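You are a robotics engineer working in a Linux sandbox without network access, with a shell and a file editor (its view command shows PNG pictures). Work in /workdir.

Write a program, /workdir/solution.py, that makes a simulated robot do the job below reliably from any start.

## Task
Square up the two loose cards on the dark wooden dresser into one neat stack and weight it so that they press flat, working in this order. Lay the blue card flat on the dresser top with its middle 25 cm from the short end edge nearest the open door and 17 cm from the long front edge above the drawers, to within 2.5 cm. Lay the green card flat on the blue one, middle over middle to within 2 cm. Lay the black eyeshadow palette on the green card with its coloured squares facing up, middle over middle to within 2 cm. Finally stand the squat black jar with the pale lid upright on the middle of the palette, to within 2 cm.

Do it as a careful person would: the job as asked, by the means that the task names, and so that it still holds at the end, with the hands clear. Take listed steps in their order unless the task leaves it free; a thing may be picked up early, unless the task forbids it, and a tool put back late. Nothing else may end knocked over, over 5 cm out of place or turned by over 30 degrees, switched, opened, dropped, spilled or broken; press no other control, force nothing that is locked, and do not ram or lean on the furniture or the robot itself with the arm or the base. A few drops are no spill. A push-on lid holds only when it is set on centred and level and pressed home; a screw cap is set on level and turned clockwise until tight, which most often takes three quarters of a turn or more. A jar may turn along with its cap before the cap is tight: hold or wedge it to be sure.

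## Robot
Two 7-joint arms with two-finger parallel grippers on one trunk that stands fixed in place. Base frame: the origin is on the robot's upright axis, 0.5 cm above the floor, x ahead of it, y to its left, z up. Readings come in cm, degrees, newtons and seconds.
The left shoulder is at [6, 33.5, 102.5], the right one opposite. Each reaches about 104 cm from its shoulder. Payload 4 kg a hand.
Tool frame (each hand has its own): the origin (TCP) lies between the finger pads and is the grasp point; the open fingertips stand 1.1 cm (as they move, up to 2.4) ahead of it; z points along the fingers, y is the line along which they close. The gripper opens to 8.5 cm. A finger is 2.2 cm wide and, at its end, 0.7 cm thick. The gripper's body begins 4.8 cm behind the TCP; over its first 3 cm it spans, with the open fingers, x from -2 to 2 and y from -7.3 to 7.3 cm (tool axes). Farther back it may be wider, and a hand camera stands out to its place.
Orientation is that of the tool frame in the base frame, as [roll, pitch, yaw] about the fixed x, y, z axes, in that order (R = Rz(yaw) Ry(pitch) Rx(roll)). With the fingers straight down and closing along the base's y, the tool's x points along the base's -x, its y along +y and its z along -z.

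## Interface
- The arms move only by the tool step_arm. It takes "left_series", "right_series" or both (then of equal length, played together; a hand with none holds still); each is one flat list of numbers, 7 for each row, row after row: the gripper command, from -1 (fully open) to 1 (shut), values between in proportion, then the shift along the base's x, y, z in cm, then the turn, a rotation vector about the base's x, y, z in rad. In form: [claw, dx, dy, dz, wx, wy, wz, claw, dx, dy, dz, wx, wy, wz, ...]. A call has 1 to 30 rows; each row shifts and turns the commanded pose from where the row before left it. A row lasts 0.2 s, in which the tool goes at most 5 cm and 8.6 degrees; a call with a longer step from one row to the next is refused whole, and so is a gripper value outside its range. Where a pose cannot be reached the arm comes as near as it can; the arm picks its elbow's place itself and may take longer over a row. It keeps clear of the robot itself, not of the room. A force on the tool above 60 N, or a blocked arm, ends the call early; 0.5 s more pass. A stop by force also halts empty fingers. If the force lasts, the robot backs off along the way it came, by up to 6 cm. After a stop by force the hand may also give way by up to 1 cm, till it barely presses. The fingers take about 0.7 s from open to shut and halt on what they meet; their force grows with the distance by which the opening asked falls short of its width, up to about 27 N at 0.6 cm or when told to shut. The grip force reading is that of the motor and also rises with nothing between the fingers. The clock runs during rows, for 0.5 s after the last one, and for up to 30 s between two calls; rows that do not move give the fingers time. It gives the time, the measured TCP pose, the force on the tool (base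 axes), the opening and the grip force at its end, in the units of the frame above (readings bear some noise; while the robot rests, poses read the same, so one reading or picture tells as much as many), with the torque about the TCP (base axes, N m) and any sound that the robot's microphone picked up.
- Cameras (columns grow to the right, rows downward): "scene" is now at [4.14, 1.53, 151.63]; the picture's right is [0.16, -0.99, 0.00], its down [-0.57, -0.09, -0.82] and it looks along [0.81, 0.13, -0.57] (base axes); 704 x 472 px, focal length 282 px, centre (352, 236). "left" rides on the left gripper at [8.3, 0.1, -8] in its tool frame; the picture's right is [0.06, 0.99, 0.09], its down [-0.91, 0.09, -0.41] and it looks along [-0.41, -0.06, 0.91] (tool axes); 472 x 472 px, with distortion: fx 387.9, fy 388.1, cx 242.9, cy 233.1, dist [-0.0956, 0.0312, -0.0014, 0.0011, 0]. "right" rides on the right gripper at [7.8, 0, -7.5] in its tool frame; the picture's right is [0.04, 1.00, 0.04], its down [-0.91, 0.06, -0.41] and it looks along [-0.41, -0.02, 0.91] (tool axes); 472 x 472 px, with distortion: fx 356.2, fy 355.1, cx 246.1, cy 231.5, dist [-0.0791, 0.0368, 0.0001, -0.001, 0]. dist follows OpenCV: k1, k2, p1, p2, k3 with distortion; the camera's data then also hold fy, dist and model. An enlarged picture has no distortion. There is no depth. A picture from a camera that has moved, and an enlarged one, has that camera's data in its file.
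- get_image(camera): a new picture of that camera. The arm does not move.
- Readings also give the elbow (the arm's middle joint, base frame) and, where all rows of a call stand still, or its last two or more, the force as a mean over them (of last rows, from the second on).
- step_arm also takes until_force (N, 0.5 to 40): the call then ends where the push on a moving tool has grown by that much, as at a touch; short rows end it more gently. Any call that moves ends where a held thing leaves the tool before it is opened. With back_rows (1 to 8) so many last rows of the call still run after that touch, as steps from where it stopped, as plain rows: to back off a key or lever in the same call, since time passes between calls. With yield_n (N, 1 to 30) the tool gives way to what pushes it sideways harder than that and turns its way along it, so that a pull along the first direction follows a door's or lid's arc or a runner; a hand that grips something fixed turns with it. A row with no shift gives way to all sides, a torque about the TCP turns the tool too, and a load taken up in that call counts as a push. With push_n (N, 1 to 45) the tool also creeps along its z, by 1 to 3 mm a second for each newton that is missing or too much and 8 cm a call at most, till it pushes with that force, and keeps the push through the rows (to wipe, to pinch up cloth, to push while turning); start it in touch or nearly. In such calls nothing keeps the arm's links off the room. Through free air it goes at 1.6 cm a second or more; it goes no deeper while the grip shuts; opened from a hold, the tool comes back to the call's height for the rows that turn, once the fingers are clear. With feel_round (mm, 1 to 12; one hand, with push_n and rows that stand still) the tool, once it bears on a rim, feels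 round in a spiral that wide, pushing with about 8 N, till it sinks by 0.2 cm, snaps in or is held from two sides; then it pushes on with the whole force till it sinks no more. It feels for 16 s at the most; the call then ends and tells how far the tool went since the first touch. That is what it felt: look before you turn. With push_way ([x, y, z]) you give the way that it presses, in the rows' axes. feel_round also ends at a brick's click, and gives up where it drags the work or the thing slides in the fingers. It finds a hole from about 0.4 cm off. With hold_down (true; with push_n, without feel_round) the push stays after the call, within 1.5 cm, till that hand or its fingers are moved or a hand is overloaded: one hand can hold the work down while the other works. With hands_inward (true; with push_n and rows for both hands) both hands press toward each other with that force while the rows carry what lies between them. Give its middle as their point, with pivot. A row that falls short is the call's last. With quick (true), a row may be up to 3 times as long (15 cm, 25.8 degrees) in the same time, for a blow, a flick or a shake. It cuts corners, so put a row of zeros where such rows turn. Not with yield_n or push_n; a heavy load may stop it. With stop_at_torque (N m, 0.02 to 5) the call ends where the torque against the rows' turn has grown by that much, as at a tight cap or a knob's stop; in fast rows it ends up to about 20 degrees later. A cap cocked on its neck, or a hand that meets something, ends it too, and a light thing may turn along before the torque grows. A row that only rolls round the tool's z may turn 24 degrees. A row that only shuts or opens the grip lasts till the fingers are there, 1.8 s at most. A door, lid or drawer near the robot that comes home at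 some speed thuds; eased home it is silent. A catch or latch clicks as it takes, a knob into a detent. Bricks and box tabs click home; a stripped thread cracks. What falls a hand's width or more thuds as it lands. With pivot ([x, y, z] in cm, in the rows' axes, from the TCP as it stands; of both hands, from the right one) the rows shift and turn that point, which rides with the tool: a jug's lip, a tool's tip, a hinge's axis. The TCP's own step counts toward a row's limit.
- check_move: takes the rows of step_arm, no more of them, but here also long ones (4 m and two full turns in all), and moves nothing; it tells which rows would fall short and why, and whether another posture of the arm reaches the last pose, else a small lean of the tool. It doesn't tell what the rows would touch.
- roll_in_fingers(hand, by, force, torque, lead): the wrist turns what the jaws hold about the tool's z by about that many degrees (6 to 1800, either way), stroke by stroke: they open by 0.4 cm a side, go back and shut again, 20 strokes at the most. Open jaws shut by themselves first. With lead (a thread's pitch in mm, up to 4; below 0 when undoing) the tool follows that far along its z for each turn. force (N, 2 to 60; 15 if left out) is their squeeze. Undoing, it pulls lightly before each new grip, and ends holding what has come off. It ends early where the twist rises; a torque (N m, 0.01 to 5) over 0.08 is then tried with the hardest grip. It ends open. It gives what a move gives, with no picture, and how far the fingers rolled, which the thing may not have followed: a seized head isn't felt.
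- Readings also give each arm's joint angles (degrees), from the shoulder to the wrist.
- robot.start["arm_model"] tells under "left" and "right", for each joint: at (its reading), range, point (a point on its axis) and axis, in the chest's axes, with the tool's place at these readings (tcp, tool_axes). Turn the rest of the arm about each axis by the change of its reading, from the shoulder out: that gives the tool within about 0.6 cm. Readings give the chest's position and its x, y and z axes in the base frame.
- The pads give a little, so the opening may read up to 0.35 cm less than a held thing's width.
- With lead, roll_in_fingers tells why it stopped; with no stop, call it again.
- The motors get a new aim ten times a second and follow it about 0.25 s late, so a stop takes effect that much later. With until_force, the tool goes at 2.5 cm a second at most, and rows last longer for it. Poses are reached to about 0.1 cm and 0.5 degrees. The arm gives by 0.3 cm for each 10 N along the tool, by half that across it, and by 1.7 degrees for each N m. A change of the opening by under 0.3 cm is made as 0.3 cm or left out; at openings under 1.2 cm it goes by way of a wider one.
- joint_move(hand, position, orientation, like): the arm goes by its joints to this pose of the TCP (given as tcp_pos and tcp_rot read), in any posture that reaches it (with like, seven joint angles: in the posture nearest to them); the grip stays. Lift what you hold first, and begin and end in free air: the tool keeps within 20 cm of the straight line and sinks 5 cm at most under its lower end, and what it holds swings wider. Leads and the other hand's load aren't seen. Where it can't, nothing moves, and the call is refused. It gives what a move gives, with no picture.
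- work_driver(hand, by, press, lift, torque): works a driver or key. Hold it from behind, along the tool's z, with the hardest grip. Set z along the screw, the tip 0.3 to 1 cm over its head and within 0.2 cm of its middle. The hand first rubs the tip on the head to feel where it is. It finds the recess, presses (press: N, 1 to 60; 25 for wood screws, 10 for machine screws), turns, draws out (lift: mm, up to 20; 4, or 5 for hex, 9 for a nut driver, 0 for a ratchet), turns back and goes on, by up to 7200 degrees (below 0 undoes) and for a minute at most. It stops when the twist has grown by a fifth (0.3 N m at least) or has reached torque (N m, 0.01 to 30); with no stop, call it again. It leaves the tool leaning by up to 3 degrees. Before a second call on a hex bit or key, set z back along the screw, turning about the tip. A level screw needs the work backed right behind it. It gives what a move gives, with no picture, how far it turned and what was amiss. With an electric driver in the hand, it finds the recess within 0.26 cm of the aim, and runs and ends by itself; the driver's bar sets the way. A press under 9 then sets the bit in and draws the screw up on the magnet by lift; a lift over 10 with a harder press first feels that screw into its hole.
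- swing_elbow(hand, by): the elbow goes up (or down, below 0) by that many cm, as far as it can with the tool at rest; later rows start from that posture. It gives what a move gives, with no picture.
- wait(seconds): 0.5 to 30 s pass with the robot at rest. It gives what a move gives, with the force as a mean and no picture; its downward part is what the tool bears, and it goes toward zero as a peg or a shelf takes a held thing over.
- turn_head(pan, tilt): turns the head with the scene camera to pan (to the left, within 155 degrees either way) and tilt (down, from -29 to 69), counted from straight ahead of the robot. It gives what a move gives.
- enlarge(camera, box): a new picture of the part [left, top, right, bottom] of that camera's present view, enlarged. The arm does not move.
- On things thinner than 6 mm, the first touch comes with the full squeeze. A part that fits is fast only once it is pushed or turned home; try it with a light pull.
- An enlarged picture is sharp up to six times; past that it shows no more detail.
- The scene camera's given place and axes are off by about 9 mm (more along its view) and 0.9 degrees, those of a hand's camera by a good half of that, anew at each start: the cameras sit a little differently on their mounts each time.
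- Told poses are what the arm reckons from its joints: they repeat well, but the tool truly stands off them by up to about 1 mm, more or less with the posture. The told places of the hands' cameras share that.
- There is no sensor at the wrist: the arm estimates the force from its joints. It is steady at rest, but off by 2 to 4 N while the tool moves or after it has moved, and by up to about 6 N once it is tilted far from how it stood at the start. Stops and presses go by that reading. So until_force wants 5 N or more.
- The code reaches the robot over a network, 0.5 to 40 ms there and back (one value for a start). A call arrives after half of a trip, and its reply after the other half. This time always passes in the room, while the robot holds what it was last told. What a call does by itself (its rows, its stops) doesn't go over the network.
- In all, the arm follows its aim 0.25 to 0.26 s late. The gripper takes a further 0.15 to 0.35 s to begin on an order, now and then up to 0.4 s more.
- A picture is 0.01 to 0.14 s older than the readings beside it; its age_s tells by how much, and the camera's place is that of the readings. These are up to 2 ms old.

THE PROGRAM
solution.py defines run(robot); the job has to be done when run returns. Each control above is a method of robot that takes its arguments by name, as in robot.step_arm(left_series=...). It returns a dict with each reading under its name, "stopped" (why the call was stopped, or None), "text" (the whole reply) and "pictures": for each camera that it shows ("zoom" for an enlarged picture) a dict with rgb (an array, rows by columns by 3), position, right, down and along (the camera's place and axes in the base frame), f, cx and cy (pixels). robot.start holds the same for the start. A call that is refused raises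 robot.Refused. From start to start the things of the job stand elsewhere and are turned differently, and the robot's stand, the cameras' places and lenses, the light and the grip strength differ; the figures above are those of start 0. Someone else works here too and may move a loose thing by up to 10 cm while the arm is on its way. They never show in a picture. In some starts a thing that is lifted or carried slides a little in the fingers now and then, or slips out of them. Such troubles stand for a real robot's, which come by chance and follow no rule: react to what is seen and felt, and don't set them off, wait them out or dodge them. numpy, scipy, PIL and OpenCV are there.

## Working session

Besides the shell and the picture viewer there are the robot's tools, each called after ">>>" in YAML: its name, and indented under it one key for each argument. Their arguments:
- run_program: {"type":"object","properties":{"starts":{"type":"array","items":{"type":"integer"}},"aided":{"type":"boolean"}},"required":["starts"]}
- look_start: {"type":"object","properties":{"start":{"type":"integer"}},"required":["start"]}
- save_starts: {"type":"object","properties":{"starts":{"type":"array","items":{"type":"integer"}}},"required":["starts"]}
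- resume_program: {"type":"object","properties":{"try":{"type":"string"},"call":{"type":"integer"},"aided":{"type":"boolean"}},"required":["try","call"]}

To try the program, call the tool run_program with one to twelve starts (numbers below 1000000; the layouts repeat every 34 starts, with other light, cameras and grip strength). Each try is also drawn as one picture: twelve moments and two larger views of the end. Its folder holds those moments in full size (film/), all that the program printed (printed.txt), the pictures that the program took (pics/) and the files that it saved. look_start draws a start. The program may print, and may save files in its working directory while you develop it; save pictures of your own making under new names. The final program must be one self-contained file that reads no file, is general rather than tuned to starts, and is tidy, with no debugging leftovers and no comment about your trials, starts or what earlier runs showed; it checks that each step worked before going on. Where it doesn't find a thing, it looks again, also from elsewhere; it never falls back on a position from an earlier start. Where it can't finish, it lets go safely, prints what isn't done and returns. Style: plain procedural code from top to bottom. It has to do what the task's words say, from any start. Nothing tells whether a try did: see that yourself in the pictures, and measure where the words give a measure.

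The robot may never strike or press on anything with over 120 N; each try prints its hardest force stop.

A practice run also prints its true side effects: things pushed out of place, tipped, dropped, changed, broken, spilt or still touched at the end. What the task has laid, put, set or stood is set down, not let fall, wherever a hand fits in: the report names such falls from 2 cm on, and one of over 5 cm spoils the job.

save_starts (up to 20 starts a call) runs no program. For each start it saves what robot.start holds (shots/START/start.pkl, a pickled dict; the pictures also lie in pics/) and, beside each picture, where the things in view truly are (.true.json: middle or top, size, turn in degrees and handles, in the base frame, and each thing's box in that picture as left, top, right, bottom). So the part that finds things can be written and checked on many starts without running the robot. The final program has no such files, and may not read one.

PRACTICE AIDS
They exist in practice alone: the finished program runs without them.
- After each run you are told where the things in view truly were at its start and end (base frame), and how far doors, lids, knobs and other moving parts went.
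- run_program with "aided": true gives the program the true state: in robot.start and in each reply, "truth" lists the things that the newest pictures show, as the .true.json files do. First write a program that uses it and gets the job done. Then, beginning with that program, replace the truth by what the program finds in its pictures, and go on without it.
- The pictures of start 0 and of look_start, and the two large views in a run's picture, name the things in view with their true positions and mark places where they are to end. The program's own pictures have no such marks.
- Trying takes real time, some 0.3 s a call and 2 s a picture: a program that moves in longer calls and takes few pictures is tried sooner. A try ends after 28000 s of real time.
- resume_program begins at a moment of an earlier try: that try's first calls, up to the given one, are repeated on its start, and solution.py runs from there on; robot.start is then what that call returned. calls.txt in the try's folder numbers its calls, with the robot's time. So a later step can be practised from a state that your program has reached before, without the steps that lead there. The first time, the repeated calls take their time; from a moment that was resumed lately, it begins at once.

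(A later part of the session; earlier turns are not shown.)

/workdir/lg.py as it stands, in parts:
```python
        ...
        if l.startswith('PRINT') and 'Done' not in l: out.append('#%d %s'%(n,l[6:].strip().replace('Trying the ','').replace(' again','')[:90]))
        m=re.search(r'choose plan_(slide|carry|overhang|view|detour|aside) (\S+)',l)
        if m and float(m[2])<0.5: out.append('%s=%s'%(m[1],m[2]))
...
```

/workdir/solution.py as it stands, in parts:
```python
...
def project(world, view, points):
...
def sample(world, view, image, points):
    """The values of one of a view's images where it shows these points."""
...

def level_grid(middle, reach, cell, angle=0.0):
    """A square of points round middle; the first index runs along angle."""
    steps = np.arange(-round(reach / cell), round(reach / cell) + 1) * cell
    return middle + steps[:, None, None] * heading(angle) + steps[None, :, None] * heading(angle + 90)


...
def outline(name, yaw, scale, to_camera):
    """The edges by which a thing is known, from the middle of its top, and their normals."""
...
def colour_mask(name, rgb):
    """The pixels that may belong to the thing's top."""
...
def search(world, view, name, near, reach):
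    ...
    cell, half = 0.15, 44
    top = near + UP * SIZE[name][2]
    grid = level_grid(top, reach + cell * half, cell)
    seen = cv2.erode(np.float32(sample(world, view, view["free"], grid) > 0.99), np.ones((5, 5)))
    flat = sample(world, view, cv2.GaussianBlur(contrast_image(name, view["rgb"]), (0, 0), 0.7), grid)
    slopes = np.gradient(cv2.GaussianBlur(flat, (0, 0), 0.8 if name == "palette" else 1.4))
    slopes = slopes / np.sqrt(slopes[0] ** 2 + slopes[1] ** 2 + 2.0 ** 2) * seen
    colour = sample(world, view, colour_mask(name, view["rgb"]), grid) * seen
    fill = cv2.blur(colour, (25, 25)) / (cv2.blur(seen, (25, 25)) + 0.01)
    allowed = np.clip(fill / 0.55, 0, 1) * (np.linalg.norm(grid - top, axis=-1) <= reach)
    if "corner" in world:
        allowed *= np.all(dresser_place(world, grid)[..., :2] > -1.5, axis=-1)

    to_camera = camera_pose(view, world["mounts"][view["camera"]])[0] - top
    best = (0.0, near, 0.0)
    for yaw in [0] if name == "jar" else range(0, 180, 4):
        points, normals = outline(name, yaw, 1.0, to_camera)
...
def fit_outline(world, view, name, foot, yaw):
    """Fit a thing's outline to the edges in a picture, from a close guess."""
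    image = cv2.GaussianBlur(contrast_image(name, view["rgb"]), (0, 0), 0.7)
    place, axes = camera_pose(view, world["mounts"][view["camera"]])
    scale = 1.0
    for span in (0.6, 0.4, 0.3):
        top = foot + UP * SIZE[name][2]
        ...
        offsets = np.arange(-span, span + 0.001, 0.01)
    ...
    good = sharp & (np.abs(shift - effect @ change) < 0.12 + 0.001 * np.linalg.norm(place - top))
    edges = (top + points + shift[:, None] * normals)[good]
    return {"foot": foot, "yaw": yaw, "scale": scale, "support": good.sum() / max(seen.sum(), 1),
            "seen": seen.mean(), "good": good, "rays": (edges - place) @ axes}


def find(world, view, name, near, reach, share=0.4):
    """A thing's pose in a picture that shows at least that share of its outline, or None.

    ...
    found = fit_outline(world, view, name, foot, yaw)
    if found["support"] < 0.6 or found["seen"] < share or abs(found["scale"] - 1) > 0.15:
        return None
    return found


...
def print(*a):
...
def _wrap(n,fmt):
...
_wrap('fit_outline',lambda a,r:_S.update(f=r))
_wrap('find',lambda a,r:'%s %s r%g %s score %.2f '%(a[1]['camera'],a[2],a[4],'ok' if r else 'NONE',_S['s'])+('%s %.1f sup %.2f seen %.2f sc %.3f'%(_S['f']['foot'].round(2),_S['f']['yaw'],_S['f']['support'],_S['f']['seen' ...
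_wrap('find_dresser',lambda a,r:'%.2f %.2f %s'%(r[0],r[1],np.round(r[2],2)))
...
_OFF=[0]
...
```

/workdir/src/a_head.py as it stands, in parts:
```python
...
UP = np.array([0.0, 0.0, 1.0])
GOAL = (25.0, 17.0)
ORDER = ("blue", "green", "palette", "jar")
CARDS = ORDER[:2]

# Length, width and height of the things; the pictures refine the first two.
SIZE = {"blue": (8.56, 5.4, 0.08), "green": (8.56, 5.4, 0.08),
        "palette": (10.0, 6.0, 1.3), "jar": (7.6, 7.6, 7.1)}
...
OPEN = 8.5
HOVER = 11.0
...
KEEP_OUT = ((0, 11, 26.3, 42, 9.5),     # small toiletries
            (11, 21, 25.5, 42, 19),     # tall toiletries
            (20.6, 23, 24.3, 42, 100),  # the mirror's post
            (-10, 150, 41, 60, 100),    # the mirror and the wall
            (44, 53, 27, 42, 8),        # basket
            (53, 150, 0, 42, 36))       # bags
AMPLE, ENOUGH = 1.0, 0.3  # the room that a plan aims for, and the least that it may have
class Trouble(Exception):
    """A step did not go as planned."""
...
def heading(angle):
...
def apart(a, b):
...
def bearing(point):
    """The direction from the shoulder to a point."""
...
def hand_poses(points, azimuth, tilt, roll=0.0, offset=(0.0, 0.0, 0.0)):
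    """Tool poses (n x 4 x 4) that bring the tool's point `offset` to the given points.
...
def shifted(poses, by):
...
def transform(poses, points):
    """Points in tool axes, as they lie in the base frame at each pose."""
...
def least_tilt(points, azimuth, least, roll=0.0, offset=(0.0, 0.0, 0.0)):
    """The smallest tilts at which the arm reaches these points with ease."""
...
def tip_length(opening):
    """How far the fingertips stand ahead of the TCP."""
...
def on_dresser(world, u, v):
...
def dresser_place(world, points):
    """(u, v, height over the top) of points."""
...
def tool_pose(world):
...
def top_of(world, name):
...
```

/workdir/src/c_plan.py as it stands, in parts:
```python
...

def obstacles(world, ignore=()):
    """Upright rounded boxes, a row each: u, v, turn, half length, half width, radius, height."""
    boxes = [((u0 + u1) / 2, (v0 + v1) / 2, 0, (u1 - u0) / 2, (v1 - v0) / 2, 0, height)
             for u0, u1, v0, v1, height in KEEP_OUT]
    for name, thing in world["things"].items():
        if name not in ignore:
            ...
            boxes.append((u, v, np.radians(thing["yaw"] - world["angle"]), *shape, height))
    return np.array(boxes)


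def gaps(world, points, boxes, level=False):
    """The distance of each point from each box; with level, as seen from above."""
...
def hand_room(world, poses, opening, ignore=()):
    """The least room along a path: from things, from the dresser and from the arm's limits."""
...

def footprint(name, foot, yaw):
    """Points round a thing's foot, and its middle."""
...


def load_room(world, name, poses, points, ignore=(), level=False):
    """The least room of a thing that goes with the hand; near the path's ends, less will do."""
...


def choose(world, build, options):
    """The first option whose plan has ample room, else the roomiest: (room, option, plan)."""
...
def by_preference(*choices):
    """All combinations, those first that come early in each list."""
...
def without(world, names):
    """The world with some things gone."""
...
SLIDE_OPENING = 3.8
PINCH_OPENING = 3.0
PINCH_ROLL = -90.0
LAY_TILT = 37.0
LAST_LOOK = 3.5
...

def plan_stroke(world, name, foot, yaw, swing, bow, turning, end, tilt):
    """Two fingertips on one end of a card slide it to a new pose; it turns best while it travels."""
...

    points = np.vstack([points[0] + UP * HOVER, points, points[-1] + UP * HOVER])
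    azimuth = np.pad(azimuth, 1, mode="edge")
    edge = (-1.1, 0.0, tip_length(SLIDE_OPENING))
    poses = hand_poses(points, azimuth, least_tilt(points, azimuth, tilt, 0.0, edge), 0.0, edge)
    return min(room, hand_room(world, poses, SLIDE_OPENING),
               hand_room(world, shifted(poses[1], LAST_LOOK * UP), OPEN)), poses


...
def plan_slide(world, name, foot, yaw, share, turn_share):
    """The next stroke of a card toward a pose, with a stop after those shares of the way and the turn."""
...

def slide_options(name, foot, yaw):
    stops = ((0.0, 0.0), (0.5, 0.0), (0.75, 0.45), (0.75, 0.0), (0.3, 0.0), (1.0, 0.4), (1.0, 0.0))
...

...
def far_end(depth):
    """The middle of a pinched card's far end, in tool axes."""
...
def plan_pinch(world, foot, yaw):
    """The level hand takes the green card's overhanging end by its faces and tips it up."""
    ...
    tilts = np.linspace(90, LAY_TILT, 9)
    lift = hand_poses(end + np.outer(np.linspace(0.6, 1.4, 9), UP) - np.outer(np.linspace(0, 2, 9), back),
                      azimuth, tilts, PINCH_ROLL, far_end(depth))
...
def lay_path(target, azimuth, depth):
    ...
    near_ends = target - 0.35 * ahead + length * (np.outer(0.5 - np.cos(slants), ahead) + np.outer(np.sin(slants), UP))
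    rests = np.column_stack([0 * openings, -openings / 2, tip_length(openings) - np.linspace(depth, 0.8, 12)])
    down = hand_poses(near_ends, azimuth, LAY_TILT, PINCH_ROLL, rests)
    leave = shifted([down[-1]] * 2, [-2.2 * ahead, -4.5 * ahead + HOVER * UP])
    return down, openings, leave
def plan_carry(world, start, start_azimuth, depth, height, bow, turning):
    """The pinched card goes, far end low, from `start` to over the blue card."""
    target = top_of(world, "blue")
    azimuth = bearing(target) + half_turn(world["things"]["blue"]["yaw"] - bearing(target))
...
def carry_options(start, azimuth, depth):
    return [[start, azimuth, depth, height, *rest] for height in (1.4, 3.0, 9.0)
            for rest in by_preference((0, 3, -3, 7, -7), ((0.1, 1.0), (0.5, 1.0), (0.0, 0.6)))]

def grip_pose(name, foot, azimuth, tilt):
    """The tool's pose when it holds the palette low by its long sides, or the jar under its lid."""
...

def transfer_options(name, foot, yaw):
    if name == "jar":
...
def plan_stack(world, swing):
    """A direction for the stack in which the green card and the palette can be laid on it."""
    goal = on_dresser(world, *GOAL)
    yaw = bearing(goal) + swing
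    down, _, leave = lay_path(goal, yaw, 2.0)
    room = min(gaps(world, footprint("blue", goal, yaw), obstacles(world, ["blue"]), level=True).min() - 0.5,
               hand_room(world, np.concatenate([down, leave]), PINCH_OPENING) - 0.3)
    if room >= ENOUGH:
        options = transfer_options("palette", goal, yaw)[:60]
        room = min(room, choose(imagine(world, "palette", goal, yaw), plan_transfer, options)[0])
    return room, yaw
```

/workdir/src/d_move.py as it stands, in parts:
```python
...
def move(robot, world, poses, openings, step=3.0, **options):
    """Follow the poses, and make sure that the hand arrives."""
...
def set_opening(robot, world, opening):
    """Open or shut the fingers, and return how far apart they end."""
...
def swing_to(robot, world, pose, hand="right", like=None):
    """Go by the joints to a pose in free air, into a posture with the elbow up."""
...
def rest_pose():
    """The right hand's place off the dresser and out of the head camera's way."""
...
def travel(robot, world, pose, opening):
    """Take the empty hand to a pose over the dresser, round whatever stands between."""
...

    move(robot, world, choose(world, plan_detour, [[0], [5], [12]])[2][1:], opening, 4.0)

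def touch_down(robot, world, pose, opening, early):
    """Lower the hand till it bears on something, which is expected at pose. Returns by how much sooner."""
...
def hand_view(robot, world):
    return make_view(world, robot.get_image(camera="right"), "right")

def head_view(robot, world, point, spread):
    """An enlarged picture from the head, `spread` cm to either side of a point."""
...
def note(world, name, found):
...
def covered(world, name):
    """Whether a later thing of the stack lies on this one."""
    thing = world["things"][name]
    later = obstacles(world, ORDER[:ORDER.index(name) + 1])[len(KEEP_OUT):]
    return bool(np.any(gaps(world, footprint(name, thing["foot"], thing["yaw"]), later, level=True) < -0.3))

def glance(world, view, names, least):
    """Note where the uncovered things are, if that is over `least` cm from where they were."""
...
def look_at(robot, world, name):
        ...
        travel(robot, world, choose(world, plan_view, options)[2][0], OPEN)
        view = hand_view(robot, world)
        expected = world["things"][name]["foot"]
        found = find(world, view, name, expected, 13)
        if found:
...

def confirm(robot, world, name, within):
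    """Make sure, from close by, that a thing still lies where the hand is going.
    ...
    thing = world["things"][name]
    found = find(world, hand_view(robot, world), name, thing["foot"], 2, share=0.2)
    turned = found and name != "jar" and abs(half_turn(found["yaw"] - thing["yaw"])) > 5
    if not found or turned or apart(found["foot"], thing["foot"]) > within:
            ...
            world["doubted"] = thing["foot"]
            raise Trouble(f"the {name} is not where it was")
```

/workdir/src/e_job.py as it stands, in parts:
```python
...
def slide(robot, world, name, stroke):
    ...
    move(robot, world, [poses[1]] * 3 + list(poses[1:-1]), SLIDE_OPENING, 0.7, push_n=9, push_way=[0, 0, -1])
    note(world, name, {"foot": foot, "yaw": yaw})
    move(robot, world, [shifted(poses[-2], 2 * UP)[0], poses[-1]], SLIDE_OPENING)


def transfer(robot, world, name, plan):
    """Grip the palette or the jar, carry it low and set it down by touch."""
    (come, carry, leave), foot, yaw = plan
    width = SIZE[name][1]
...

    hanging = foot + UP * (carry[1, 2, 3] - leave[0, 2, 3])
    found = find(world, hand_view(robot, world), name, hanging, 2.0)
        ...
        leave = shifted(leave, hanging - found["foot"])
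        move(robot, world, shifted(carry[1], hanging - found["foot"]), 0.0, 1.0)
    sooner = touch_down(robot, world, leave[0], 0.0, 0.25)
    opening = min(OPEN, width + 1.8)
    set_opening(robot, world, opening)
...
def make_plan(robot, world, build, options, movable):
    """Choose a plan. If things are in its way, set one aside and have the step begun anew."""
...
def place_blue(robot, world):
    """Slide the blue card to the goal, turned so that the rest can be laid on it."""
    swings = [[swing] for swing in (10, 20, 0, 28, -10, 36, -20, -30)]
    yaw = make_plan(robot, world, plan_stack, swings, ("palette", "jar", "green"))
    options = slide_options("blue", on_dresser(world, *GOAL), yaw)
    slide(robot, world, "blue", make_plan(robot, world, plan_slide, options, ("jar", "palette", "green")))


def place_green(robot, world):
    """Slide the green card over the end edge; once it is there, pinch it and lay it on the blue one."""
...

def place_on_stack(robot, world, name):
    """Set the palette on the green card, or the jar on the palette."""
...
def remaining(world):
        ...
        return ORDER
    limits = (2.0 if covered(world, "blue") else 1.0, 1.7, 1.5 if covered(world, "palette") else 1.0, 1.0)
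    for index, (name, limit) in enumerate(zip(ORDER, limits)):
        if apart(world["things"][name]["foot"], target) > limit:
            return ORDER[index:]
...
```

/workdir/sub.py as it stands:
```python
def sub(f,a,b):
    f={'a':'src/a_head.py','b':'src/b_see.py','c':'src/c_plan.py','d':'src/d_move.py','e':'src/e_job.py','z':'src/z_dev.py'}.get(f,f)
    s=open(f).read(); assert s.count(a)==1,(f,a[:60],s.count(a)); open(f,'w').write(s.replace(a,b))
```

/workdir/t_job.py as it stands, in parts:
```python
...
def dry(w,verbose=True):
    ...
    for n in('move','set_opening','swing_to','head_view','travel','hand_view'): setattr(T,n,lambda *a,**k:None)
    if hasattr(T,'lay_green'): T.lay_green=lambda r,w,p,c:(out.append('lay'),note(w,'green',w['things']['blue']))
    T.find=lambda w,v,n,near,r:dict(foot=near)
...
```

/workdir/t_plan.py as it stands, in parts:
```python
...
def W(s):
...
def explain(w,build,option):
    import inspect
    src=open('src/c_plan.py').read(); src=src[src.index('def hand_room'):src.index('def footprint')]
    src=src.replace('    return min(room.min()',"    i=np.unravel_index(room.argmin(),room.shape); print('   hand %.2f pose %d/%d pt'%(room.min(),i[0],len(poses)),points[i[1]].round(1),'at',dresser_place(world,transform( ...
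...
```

View /workdir/v/a.png

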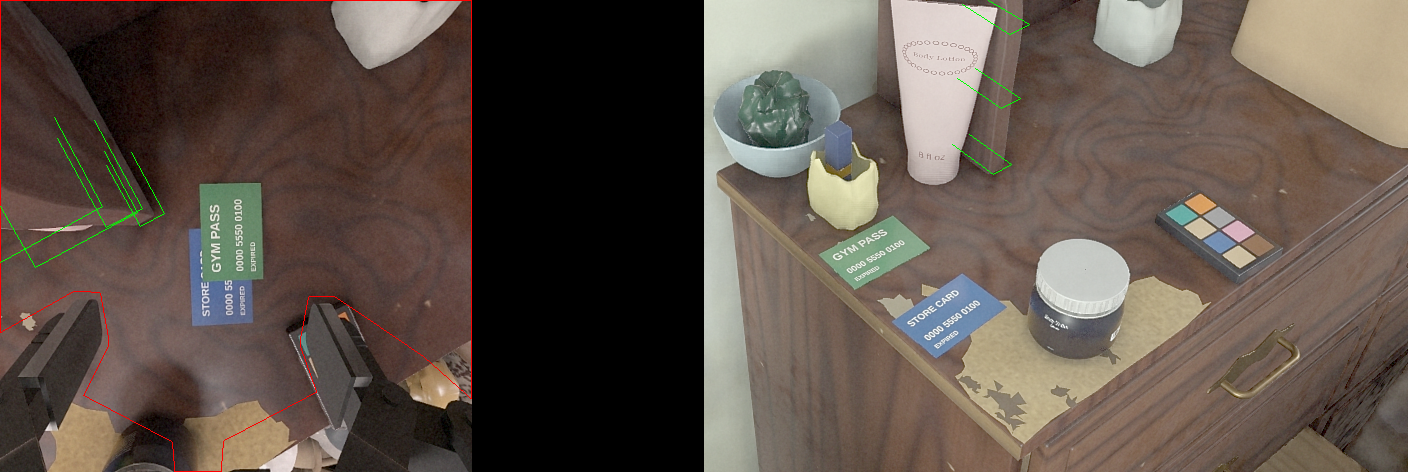

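```bash
cd /workdir
python3 - <<'EOF'
from sub import sub
# --- perception
sub('b','''    fill = cv2.blur(colour, (25, 25)) / (cv2.blur(seen, (25, 25)) + 0.01)''','''    fill = (cv2.blur(colour, (25, 25)) + 0.02) / (cv2.blur(seen, (25, 25)) + 0.02)''')
sub('b','''    edges = (top + points + shift[:, None] * normals)[good]
    return {"foot": foot, "yaw": yaw, "scale": scale, "support": good.sum() / max(seen.sum(), 1),
            "seen": seen.mean(), "good": good, "rays": (edges - place) @ axes}''','''    edges = (top + points + shift[:, None] * normals)[good]
    inside = sample(world, view, colour_mask(name, view["rgb"]), edges - 0.3 * normals[good])
    return {"foot": foot, "yaw": yaw, "scale": scale, "support": good.sum() / max(seen.sum(), 1),
            "seen": seen.mean(), "colour": inside.sum() / max(good.sum(), 1),
            "good": good, "rays": (edges - place) @ axes}''')
sub('b','''    if found["support"] < 0.6 or found["seen"] < share or abs(found["scale"] - 1) > 0.15:
        return None
    return found''','''    matches = found["support"] > 0.6 and found["colour"] > 0.4 and abs(found["scale"] - 1) < 0.15
    return found if matches and found["seen"] >= share else None''')
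sub('b','''def level_grid(''','''def behind(world, view, names):
    """The view without the parts in which these things stand."""
    free = view["free"].copy()
    for name in names:
        thing = world["things"][name]
        rim = thing["foot"] + 1.05 * footprint(name, np.zeros(3), thing["yaw"])
        pixels = np.column_stack(project(world, view, np.vstack([rim, rim + UP * SIZE[name][2]])))
        cv2.fillConvexPoly(free, cv2.convexHull(np.round(pixels).astype(np.int32)), 0)
    return dict(view, free=free)


def level_grid(''')
# --- plans
s=open('src/c_plan.py').read()
a=s.index('def footprint'); b=s.index('def load_room'); fp=s[a:b]; s=s[:a]+s[b:]; open('src/c_plan.py','w').write(s)
s=open('src/a_head.py').read(); open('src/a_head.py','w').write(s.rstrip('\n')+'\n\n\n'+fp)
sub('c','np.linspace(0.6, 1.4, 9)','np.linspace(0.6, 1.1, 9)')
sub('c','for height in (1.4, 3.0, 9.0)','for height in (1.1, 2.2)')
sub('c','''    rests = np.column_stack([0 * openings, -openings / 2, tip_length(openings) - np.linspace(depth, 0.8, 12)])
    down = hand_poses(near_ends, azimuth, LAY_TILT, PINCH_ROLL, rests)
''','''    overlaps = np.linspace(max(depth - 0.8, 0.9), 0.8, 12)
    rests = np.column_stack([0 * openings, -openings / 2, tip_length(openings) - overlaps])
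    down = hand_poses(near_ends, azimuth, LAY_TILT, PINCH_ROLL, rests)
''')
sub('c','''    points = np.vstack([points[0] + UP * HOVER, points, points[-1] + UP * HOVER])
    azimuth = np.pad(azimuth, 1, mode="edge")
    edge = (-1.1, 0.0, tip_length(SLIDE_OPENING))
    poses = hand_poses(points, azimuth, least_tilt(points, azimuth, tilt, 0.0, edge), 0.0, edge)
''','''    poses = fingertip_path(points, azimuth, tilt, SLIDE_OPENING)
''')
sub('c','''def plan_stroke(''','''def fingertip_path(points, azimuth, tilt, opening):
    """Poses that bring the fingertips down, along the points and up again."""
    points = np.vstack([points[0] + UP * HOVER, points, points[-1] + UP * HOVER])
    azimuth = np.pad(azimuth, 1, mode="edge")
    edge = (-1.1, 0.0, tip_length(opening))
    return hand_poses(points, azimuth, least_tilt(points, azimuth, tilt, 0.0, edge), 0.0, edge)


def plan_stroke(''')
sub('c','''def grip_pose(''','''def protrusion(world, side):
    """How far the green card sticks out over one side of the blue one: (depth, where, outward)."""
    blue, green = (world["things"][name] for name in CARDS)
    outward = heading(blue["yaw"] + 90 * side)
    points, normals = outline("green", green["yaw"], 1.0, None)
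    edge = green["foot"] + points[normals @ outward > 0.7]
    over = (edge - blue["foot"]) @ outward - SIZE["blue"][side % 2] / 2
    weights = np.maximum(over, 0.01) ** 2
    depth = min(np.average(over, 0, weights), 1.3 * (green["foot"] - blue["foot"]) @ outward + 0.9)
    return depth, np.append(np.average(edge, 0, weights)[:2], world["top"]), outward


def plan_nudge(world, depth, where, outward, swing, tilt):
    """The shut fingertips glide on the top and push in the green card's edge."""
    azimuth = bearing(where) + swing
    points = where + np.outer(np.array([1.2, 0.1 - depth]) + 0.7 * abs(outward @ heading(azimuth + 90)), outward)
    poses = fingertip_path(points, [azimuth] * 2, tilt, 0.0)
    card = world["things"]["green"]
    lying = gaps(world, footprint("green", card["foot"], card["yaw"]), loose_things(world, CARDS), level=True)
    return min(hand_room(world, poses, 0.0), AMPLE + 0.3 + 3 * lying.min(initial=0.0)), poses


def grip_pose(''')
sub('c','''def obstacles(world, ignore=()):
    """Upright rounded boxes, a row each: u, v, turn, half length, half width, radius, height."""
    boxes = [((u0 + u1) / 2, (v0 + v1) / 2, 0, (u1 - u0) / 2, (v1 - v0) / 2, 0, height)
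             for u0, u1, v0, v1, height in KEEP_OUT]
''','''def loose_things(world, ignore=()):
    """Upright rounded boxes, a row each: u, v, turn, half length, half width, radius, height."""
    boxes = []
''')
sub('c','''    return np.array(boxes)

''','''    return np.reshape(boxes, (-1, 7))


def obstacles(world, ignore=()):
    fixed = [((u0 + u1) / 2, (v0 + v1) / 2, 0, (u1 - u0) / 2, (v1 - v0) / 2, 0, height)
             for u0, u1, v0, v1, height in KEEP_OUT]
    return np.vstack([fixed, loose_things(world, ignore)])

''')
# --- moving and looking
sub('d','''    move(robot, world, choose(world, plan_detour, [[0], [5], [12]])[2][1:], opening, 4.0)''','''    room, _, path = choose(world, plan_detour, [[0], [5], [12], [20]])
    if room < 0:
        raise Trouble("the way is blocked")
    move(robot, world, path[1:], opening, 3.5)''')
sub('d','''    later = obstacles(world, ORDER[:ORDER.index(name) + 1])[len(KEEP_OUT):]''','''    later = loose_things(world, ORDER[:ORDER.index(name) + 1])''')
s=open('src/d_move.py').read()
a=s.index('def glance'); b=s.index('def confirm')
s=s[:a]+'''def glance(world, view, name, least):
    """Note a thing's place if the view clearly shows it over `least` cm from where it was."""
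    foot, share, support = world["things"][name]["foot"], 0.55, 0.75
    if covered(world, name):
        share, support = 0.25, 0.85
    view = behind(world, view, ORDER[ORDER.index(name) + 1:])
    for reach in (1.0, 12):
        found = find(world, view, name, foot, reach, share)
        if found and found["support"] > support:
            if apart(found["foot"], foot) > least:
                note(world, name, found)
            return


def look_round(robot, world, view, name):
    """Check on all the other things, from the head and in this view. Returns the farthest move seen."""
    before = dict(world["things"])
    for picture, least in ((head_view(robot, world, on_dresser(world, 22, 14), 36), 1.0), (view, 0.4)):
        for other in reversed(ORDER):
            if other != name:
                glance(world, picture, other, least)
    return max(apart(before[other]["foot"], world["things"][other]["foot"]) for other in ORDER)


def look_at(robot, world, name):
    """Find a thing, or what lies on it, with the hand camera; failing that, from the head and other sides."""
    while covered(world, name):
        name = ORDER[ORDER.index(name) + 1]
    middle = on_dresser(world, 22, 14)
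    for distance, swing in ((25, 0), (27, 0), (34, -20), (34, 25), (27, 10)):
        options = by_preference([top_of(world, name)], distance - 4 * (name == "jar") + np.array([0, 4, 10]),
                                swing + np.array([0, -15, 15]), (22, 32, 42), [0])
        room, _, pose = choose(world, plan_view, options)
        if room >= ENOUGH:
            travel(robot, world, pose[0], OPEN)
        view = hand_view(robot, world)
        expected = world["things"][name]["foot"]
        found = find(world, view, name, expected, 13)
        if found:
            note(world, name, found)
            foot = world["things"][name]["foot"]
            if found["seen"] > 0.75 and apart(foot, expected) < 4 and abs(foot[2] - expected[2]) < 0.5:
                look_round(robot, world, view, name)
                return
        else:
            travel(robot, world, rest_pose(), OPEN)
            found = find(world, head_view(robot, world, middle, 40), name, middle, 32)
            if found:
                note(world, name, found)
    raise Trouble(f"the {name} is not in sight")


'''+s[b:]
open('src/d_move.py','w').write(s)
sub('d','''    found = find(world, hand_view(robot, world), name, thing["foot"], 2, share=0.2)
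''','''    view = hand_view(robot, world)
    found = find(world, view, name, thing["foot"], 2, share=0.2)
''')
sub('d','''            raise Trouble(f"the {name} is not where it was")
''','''            raise Trouble(f"the {name} is not where it was")
    if look_round(robot, world, view, name) > 1.5:
        raise Trouble("something has been moved")
''')
# --- actions
s=open('src/e_job.py').read()
a=s.index('def slide'); b=s.index('def transfer')
s=s[:a]+'''def glide(robot, world, poses, opening, push):
    """Set the fingertips down by touch, draw them along a planned path with that push, and lift off."""
    move(robot, world, shifted(poses[1], UP), opening, 1.0, until_force=12)
    sooner = touch_down(robot, world, poses[1], opening, 0.5)
    if sooner > 0.7:
        raise Trouble("the fingertips met something above the top")
    if abs(sooner) > 0.12:
        world["top"] += sooner
        for name in ORDER:
            note(world, name, world["things"][name])
    poses = shifted(poses, sooner * UP)
    move(robot, world, [poses[1]] * 3 + list(poses[1:-1]), opening, 0.7, push_n=push, push_way=[0, 0, -1])
    move(robot, world, [shifted(poses[-2], 2 * UP)[0], poses[-1]], opening)


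def slide(robot, world, name, stroke):
    """Press two fingertips on a card and draw it to a new pose."""
    poses, foot, yaw = stroke
    travel(robot, world, poses[0], OPEN)
    move(robot, world, shifted(poses[1], LAST_LOOK * UP), OPEN, 1.0, until_force=12)
    confirm(robot, world, name, 0.4)
    set_opening(robot, world, SLIDE_OPENING)
    glide(robot, world, poses, SLIDE_OPENING, 9)
    note(world, name, {"foot": foot, "yaw": yaw})


def square_up(robot, world):
    """Push in the green card's edges till it lies flush with the blue one."""
    for flush in (0.9, 0.5, 0.5, 0.6, 0.6, 0.7):
        worst = max((protrusion(world, side) for side in range(4)), key=lambda found: found[0])
        if worst[0] < flush:
            return
        options = [[*worst, *rest] for rest in by_preference((0, -15, 15, -30, 30, -45, 45), (14, 30, 45))]
        poses = make_plan(robot, world, plan_nudge, options, ("jar", "palette"))
        set_opening(robot, world, 0.0)
        travel(robot, world, poses[0], 0.0)
        glide(robot, world, poses, 0.0, 6)
        look_at(robot, world, "green")


'''+s[b:]
open('src/e_job.py','w').write(s)
sub('e','''    note(world, name, {"foot": foot, "yaw": yaw})
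    move(robot, world, carry, 0.0, 1.5)
    if world["reading"]["right_width"] < width - 1.0:
        raise Trouble(f"the {name} slipped out")
''','''    carry(robot, world, name, path, foot, yaw)
    if world["reading"]["right_width"] < width - 1.0:
        raise Trouble(f"the {name} slipped out")
''')
sub('e','(come, carry, leave), foot, yaw = plan','(come, path, leave), foot, yaw = plan')
sub('e','(carry[1, 2, 3] - leave','(path[1, 2, 3] - leave')
sub('e','shifted(carry[1], hanging','shifted(path[1], hanging')
sub('e','opening = min(OPEN, width + 1.8)','opening = min(OPEN, world["reading"]["right_width"] + 1.8)')
sub('e','''def transfer(''','''def carry(robot, world, name, path, foot, yaw):
    """Carry a held thing toward a pose, and note how far it came."""
    try:
        move(robot, world, path, 0.0, 1.5)
    finally:
        note(world, name, {"foot": foot + tool_pose(world)[:3, 3] - path[-1, :3, 3], "yaw": yaw})


def transfer(''')
sub('e','''    swings = [[swing] for swing in (10, 20, 0, 28, -10, 36, -20, -30)]
    yaw = make_plan(robot, world, plan_stack, swings, ("palette", "jar", "green"))
    options = slide_options("blue", on_dresser(world, *GOAL), yaw)
''','''    goal = on_dresser(world, *GOAL)
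    if covered(without(world, ORDER[2:]), "blue"):
        square_up(robot, world)
        stroke = make_plan(robot, world, lambda scene, *option: plan_slide(without(scene, ["blue"]), *option),
                           slide_options("green", goal, world["things"]["green"]["yaw"])[:1], ("jar", "palette"))
        slide(robot, world, "green", stroke)  # the blue card goes along under it
        note(world, "blue", world["things"]["green"])
        return

    swings = [[swing] for swing in (10, 20, 0, 28, -10, 36, -20, -30)]
    yaw = make_plan(robot, world, plan_stack, swings, ("jar", "palette", "green"))
    options = slide_options("blue", goal, yaw)
''')
s=open('src/e_job.py').read()
a=s.index('def place_green'); b=s.index('def place_on_stack')
s=s[:a]+'''def lay_green(robot, world, pinch, route):
    """Pinch the green card's overhanging end, carry it over and let it down on the blue one."""
    (reach_in, lift, _, depth), (path, azimuth) = pinch, route
    foot, target = world["things"]["green"]["foot"], top_of(world, "blue")
    set_opening(robot, world, PINCH_OPENING)
    swing_to(robot, world, reach_in[0])
    move(robot, world, reach_in[1], PINCH_OPENING)
    before = dict(world["things"])
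    view = head_view(robot, world, on_dresser(world, 15, 14), 30)
    for name in reversed(ORDER):
        glance(world, view, name, 1.0)
        if world["things"][name] is not before[name]:
            raise Trouble(f"the {name} is not where it was")

    move(robot, world, reach_in[2], PINCH_OPENING, 0.5, until_force=9)
    set_opening(robot, world, 1.3)
    set_opening(robot, world, 0.0)
    carry(robot, world, "green", np.concatenate([lift, path]), target, azimuth)
    down, openings, leave = lay_path(target, azimuth, depth)
    move(robot, world, shifted(down[0], -openings[0] / 2 * down[0, :3, 1]), 0.0, 0.5)
    set_opening(robot, world, openings[0])
    move(robot, world, down, openings, 1.5)
    move(robot, world, leave[0], PINCH_OPENING, 0.4)
    move(robot, world, leave[1], PINCH_OPENING)


def place_green(robot, world):
    """Slide the green card over the end edge; once it is there, lay it on the blue one and square it up."""
    card = world["things"]["green"]
    if not covered(without(world, ORDER[2:]), "blue"):
        room, pinch = plan_pinch(world, card["foot"], card["yaw"])
        _, lift, azimuth, depth = pinch
        if depth < 1.4 or room < ENOUGH:
            v = min(dresser_place(world, card["foot"])[1], 19.0)
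            options = by_preference((0, 10, 18, 25, 30), sorted(range(7, 23, 2), key=lambda other: abs(other - v)))
            foot, yaw = make_plan(robot, world, plan_overhang, options, ("jar", "palette"))
            options = slide_options("green", foot, yaw)
            slide(robot, world, "green", make_plan(robot, world, plan_slide, options, ("jar", "palette", "blue")))
            return
        options = carry_options(transform(lift[-1], far_end(depth))[0], azimuth, depth)
        lay_green(robot, world, pinch, make_plan(robot, world, plan_carry, options, ("jar", "palette")))
        look_at(robot, world, "green")
    if covered(without(world, ORDER[2:]), "blue"):
        square_up(robot, world)


'''+s[b:]
s=s.replace('foot, target = world["things"]["green"]["foot"], top_of(world, "blue")','target = top_of(world, "blue")')
s=s.replace('covered(without(world, ORDER[2:]), "blue")','cards_overlap(world)')
s=s.replace('''    limits = (2.0 if covered(world, "blue") else 1.0, 1.7, 1.5 if covered(world, "palette") else 1.0, 1.0)
    for index, (name, limit) in enumerate(zip(ORDER, limits)):
        if apart(world["things"][name]["foot"], target) > limit:''','''    for index, name in enumerate(ORDER):
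        if apart(world["things"][name]["foot"], target) > (1.8 if covered(world, name) else WITHIN[name]):''')
open('src/e_job.py','w').write(s)
sub('a','''CARDS = ORDER[:2]
''','''CARDS = ORDER[:2]
WITHIN = {"blue": 1.0, "green": 1.4, "palette": 1.0, "jar": 1.0}  # farther off, a thing is placed anew
''')
sub('d','''def glance(''','''def cards_overlap(world):
    return covered(without(world, ORDER[2:]), "blue")


def glance(''')
sub('z',"_wrap('find',lambda a,r:","_wrap('find',lambda a,r:(a[4] not in(1,12) or r and apart(r['foot'],a[3])>.4) and ")
sub('t_job.py',"lambda r,w,p,c:(out.append('lay'),","lambda r,w,p,c:(")
EOF
cat > x_sq.py <<'EOF'

_lp=lay_path; _OFF=[0]; _CASE={}
def lay_path(target,azimuth,depth):
    a,b,t=_CASE['c'] if _OFF[0] else (0,0,0)
    return _lp(target+a*heading(azimuth)+b*heading(azimuth+90),azimuth+t,depth)
_lg=lay_green
def lay_green(robot,world,p,r):
    _OFF[0]=0 if 'c' in _CASE else 1
    _CASE['c']=[(-1.5,3.5,-15),(2.5,-1,0),(-4,1.5,-8)][0 if world['corner'][1]<-12 else 1 if world['corner'][0]>55 else 2]
    try: _lg(robot,world,p,r)
    finally: _OFF[0]=0
EOF
python3 t_job.py 0 1; ./build.sh; cat x_sq.py >> solution.py; python3 -c "
from t_plan import *
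print([np.round(W(s)['corner']) for s in (11,12,1)])"
```

```text
0 True j(5,6) t22 p(35,8) t60 b* g(1,21) p* t45 j* t37 14s
1 True b(15,17) b* g(2,20) g(1,19) p* t24 j* t25 8s
[array([ 54., -12.]), array([56., -4.]), array([54., -2.])]
```

>>> run_program:
  starts: [45,80,35]
  aided: true

```text
start 45: the program ran to its end; ended at 669 s after 356 calls; force stops 1, the hardest at 131 N; side effects: body butter tipped; picture: runs/018_start45/film.png
truly, at the start (base frame, cm): expired card middle [67.8, -7.2, 78.2], turned -137.0 degrees; expired card middle [75.5, -0.7, 78.2], turned -142.0 degrees; eyeshadow palette middle [77.4, -32.0, 78.8], turned -143.0 degrees; body butter jar middle [66.4, -17.5, 81.5], turned -126.0 degrees; lid middle [66.4, -17.5, 84.6], turned -126.0 degrees
truly, at the end (base frame, cm): expired card middle [85.9, -20.0, 78.2], turned -70.0 degrees; expired card middle [85.2, -20.3, 78.3], turned -76.0 degrees; eyeshadow palette middle [85.0, -20.3, 79.0], turned -166.0 degrees; body butter jar middle [27.7, -11.1, 3.9], turned 119.0 degrees
truly, parts that move: dresser top left drawer slides from 0 (shut) to 306 (open) mm: 0 at the start, 0 to 0 on the way, 0 at the end; dresser middle left drawer slides from 0 (shut) to 306 (open) mm: 0 at the start, 0 to 0 on the way, 0 at the end
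Not done: jar not in place.
goal [ 83.1 -20.6  78. ]

start 80: the program ran to its end; ended at 268 s after 140 calls; force stops 0; side effects: none; picture: runs/018_start80/film.png
truly, at the start (base frame, cm): expired card middle [70.7, 4.3, 78.5], turned -134.0 degrees; expired card middle [74.5, 11.8, 78.5], turned -130.0 degrees; eyeshadow palette middle [87.3, -16.7, 79.1], turned -134.0 degrees; body butter jar middle [70.5, -8.6, 81.9], turned -118.0 degrees; lid middle [70.5, -8.6, 84.9], turned -118.0 degrees
truly, at the end (base frame, cm): expired card middle [85.6, -5.8, 78.5], turned -51.0 degrees; expired card middle [85.7, -6.0, 78.6], turned -53.0 degrees; eyeshadow palette middle [85.5, -6.0, 79.3], turned -143.0 degrees; body butter jar middle [85.6, -6.0, 83.4], turned -120.0 degrees
truly, parts that move: dresser top left drawer slides from 0 (shut) to 306 (open) mm: 0 at the start, 0 to 0 on the way, 0 at the end; dresser middle left drawer slides from 0 (shut) to 306 (open) mm: 0 at the start, 0 to 0 on the way, 0 at the end
Done
goal [86.5 -6.5 78.5]

start 35: the program ran to its end; ended at 365 s after 195 calls; force stops 0; side effects: none; picture: runs/018_start35/film.png
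truly, at the start (base frame, cm): expired card middle [68.8, 5.9, 78.1], turned -130.0 degrees; expired card middle [73.9, 10.8, 78.1], turned -138.0 degrees; eyeshadow palette middle [81.1, -20.4, 78.7], turned -129.0 degrees; body butter jar middle [67.9, -5.9, 81.5], turned -118.0 degrees; lid middle [67.9, -5.9, 84.5], turned -118.0 degrees; lipstick middle [78.6, 16.4, 82.7], turned -103.0 degrees; lipstick pouch middle [78.3, 15.7, 81.0], turned -103.0 degrees; shower cap middle [85.5, 22.8, 82.7], turned -133.0 degrees; hair tint bowl middle [85.8, 22.9, 80.9], turned -133.0 degrees; body lotion tube middle [86.8, 7.2, 87.3], turned -106.0 degrees
truly, at the end (base frame, cm): expired card middle [85.4, -6.5, 78.1], turned -68.0 degrees; expired card middle [85.6, -6.2, 78.2], turned -71.0 degrees; eyeshadow palette middle [85.4, -6.3, 78.9], turned -161.0 degrees; body butter jar middle [85.4, -6.3, 83.0], turned -131.0 degrees
truly, parts that move: dresser top left drawer slides from 0 (shut) to 306 (open) mm: 0 at the start, 0 to 0 on the way, 0 at the end; dresser middle left drawer slides from 0 (shut) to 306 (open) mm: 0 at the start, 0 to 0 on the way, 0 at the end
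Done
goal [83.6 -6.7 78.1]
```

```bash
cd /workdir && python3 lg.py 018; for s in 45 80 35; do grep -E "get_image|plan_nudge" runs/018_start$s/log.txt | grep -B1 -A1 nudge | sed 's/eye.*//; s/get_image//; s/choose plan_//; s/, 7[0-9].[0-9]\]/]/g; s/exp//g; s/\/90//g;s/,//g' | tr '\n' ' '; echo; done
```

```text
35 | #113 green: the jar had to be set aside.; #153 palette: the palette is not where it was.; drawer [ 33.16  12.81 -15.93]
45 | #24 blue: the blue is not where it was.; #74 green: the green is not where it was.; #104 green: stopped in row 2 (right hand): the force on the tool passed its limit at 131 N (the; #186 jar: the jar is not in sight.; #207 jar: the jar is not in sight.; #228 jar: the jar is not in sight.; #249 jar: the jar is not in sight.; #270 jar: the jar is not in sight.; #291 jar: the jar is not in sight.; #312 jar: the jar is not in sight.; #333 jar: the jar is not in sight.; #354 jar: the jar is not in sight.; #356 Not done: jar not in place.; drawer [ 33.04  12.97 -15.72]
80 | #99 palette: stopped in row 7 (right hand): the held thing left the tool; the commanded pose i; #116 touch 0.32; drawer [ 33.04  12.42 -15.94]
#108  [83.4 -20.6] -71 [80.8 -17.5] -88      nudge 1.30 [3.8 [79.7 -14.8] [-0.3 0.9 0.0] -30 30] (0.0s) #117  [83.5 -20.9] -70 [81.8 -20.8] -81      nudge 1.30 [1.6 [77.3 -21.9] [-0.9 -0.3 0.0] 0 14] (0.0s) #126  [84.8 -20.4] -70 [83.6 -20.1] -81      nudge 1.24 [1.2 [81.0 -17.7] [-0.3 0.9 0.0] 0 30] (0.0s) #135  [84.8 -20.4] -70 [83.9 -20.7] -76      nudge 1.30 [1.0 [79.6 -22.2] [-0.9 -0.3 0.0] 0 14] (0.0s) #144  [85.9 -20.0] -70 [85.2 -20.3] -76  
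#66  [85.7 -6.0] -52 [88.2 -5.3] -52      nudge 1.30 [2.4 [91.7 -2.6] [0.8 0.6 0.0] 30 14] (0.0s) #75  [85.7 -6.0] -52 [86.2 -6.7] -53      nudge 0.39 [0.9 [88.0 -8.7] [0.6 -0.8 0.0] -45 14] (0.0s) #84  [85.6 -5.8] -51 [85.6 -6.0] -52  
#94  [83.8 -6.8] -64 [79.1 -6.8] -71      nudge 0.20 [4.1 [75.1 -8.3] [-0.9 -0.4 0.0] -15 14] (0.0s)     nudge 1.30 [4.1 [75.1 -8.3] [-0.9 -0.4 0.0] 0 14] (0.0s) #97  [83.8 -6.8] -64 [79.1 -6.8] -71  -- #116  [83.8 -6.8] -64 [79.1 -6.8] -71      nudge 1.25 [4.0 [75.1 -8.3] [-0.9 -0.4 0.0] 0 14] (0.0s) #125  [85.3 -6.5] -68 [82.8 -5.1] -72      nudge 1.30 [2.2 [81.6 -2.7] [-0.4 0.9 0.0] 15 45] (0.0s) #134  [85.3 -6.5] -68 [83.5 -6.8] -70      nudge 1.30 [1.8 [79.5 -8.4] [-0.9 -0.4 0.0] 0 14] (0.0s) #143  [85.4 -6.5] -68 [85.6 -6.2] -71  
```

```bash
cd /workdir && wc -l src/*.py && cat build.sh && ls
```

```text
  188 src/a_head.py
  265 src/b_see.py
  334 src/c_plan.py
  248 src/d_move.py
  230 src/e_job.py
   57 src/z_dev.py
 1322 total
#!/bin/sh
cd /workdir; cat src/[a-e]_*.py > solution.py; [ "$1" = final ] || cat src/z_dev.py >> solution.py; python3 -m py_compile solution.py
__pycache__
build.sh
d.py
d2.py
dev.py
good_016.py
kin.py
lg.py
mont.py
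pics
runs
shots
solution.py
src
start0
sub.py
t_find.py
t_job.py
t_plan.py
t_see.py
tab.py
v
vw.py
x_hull.py
x_sequence.py
x_sq.py
x_survey.py
x_turn.py
xlib.py
```

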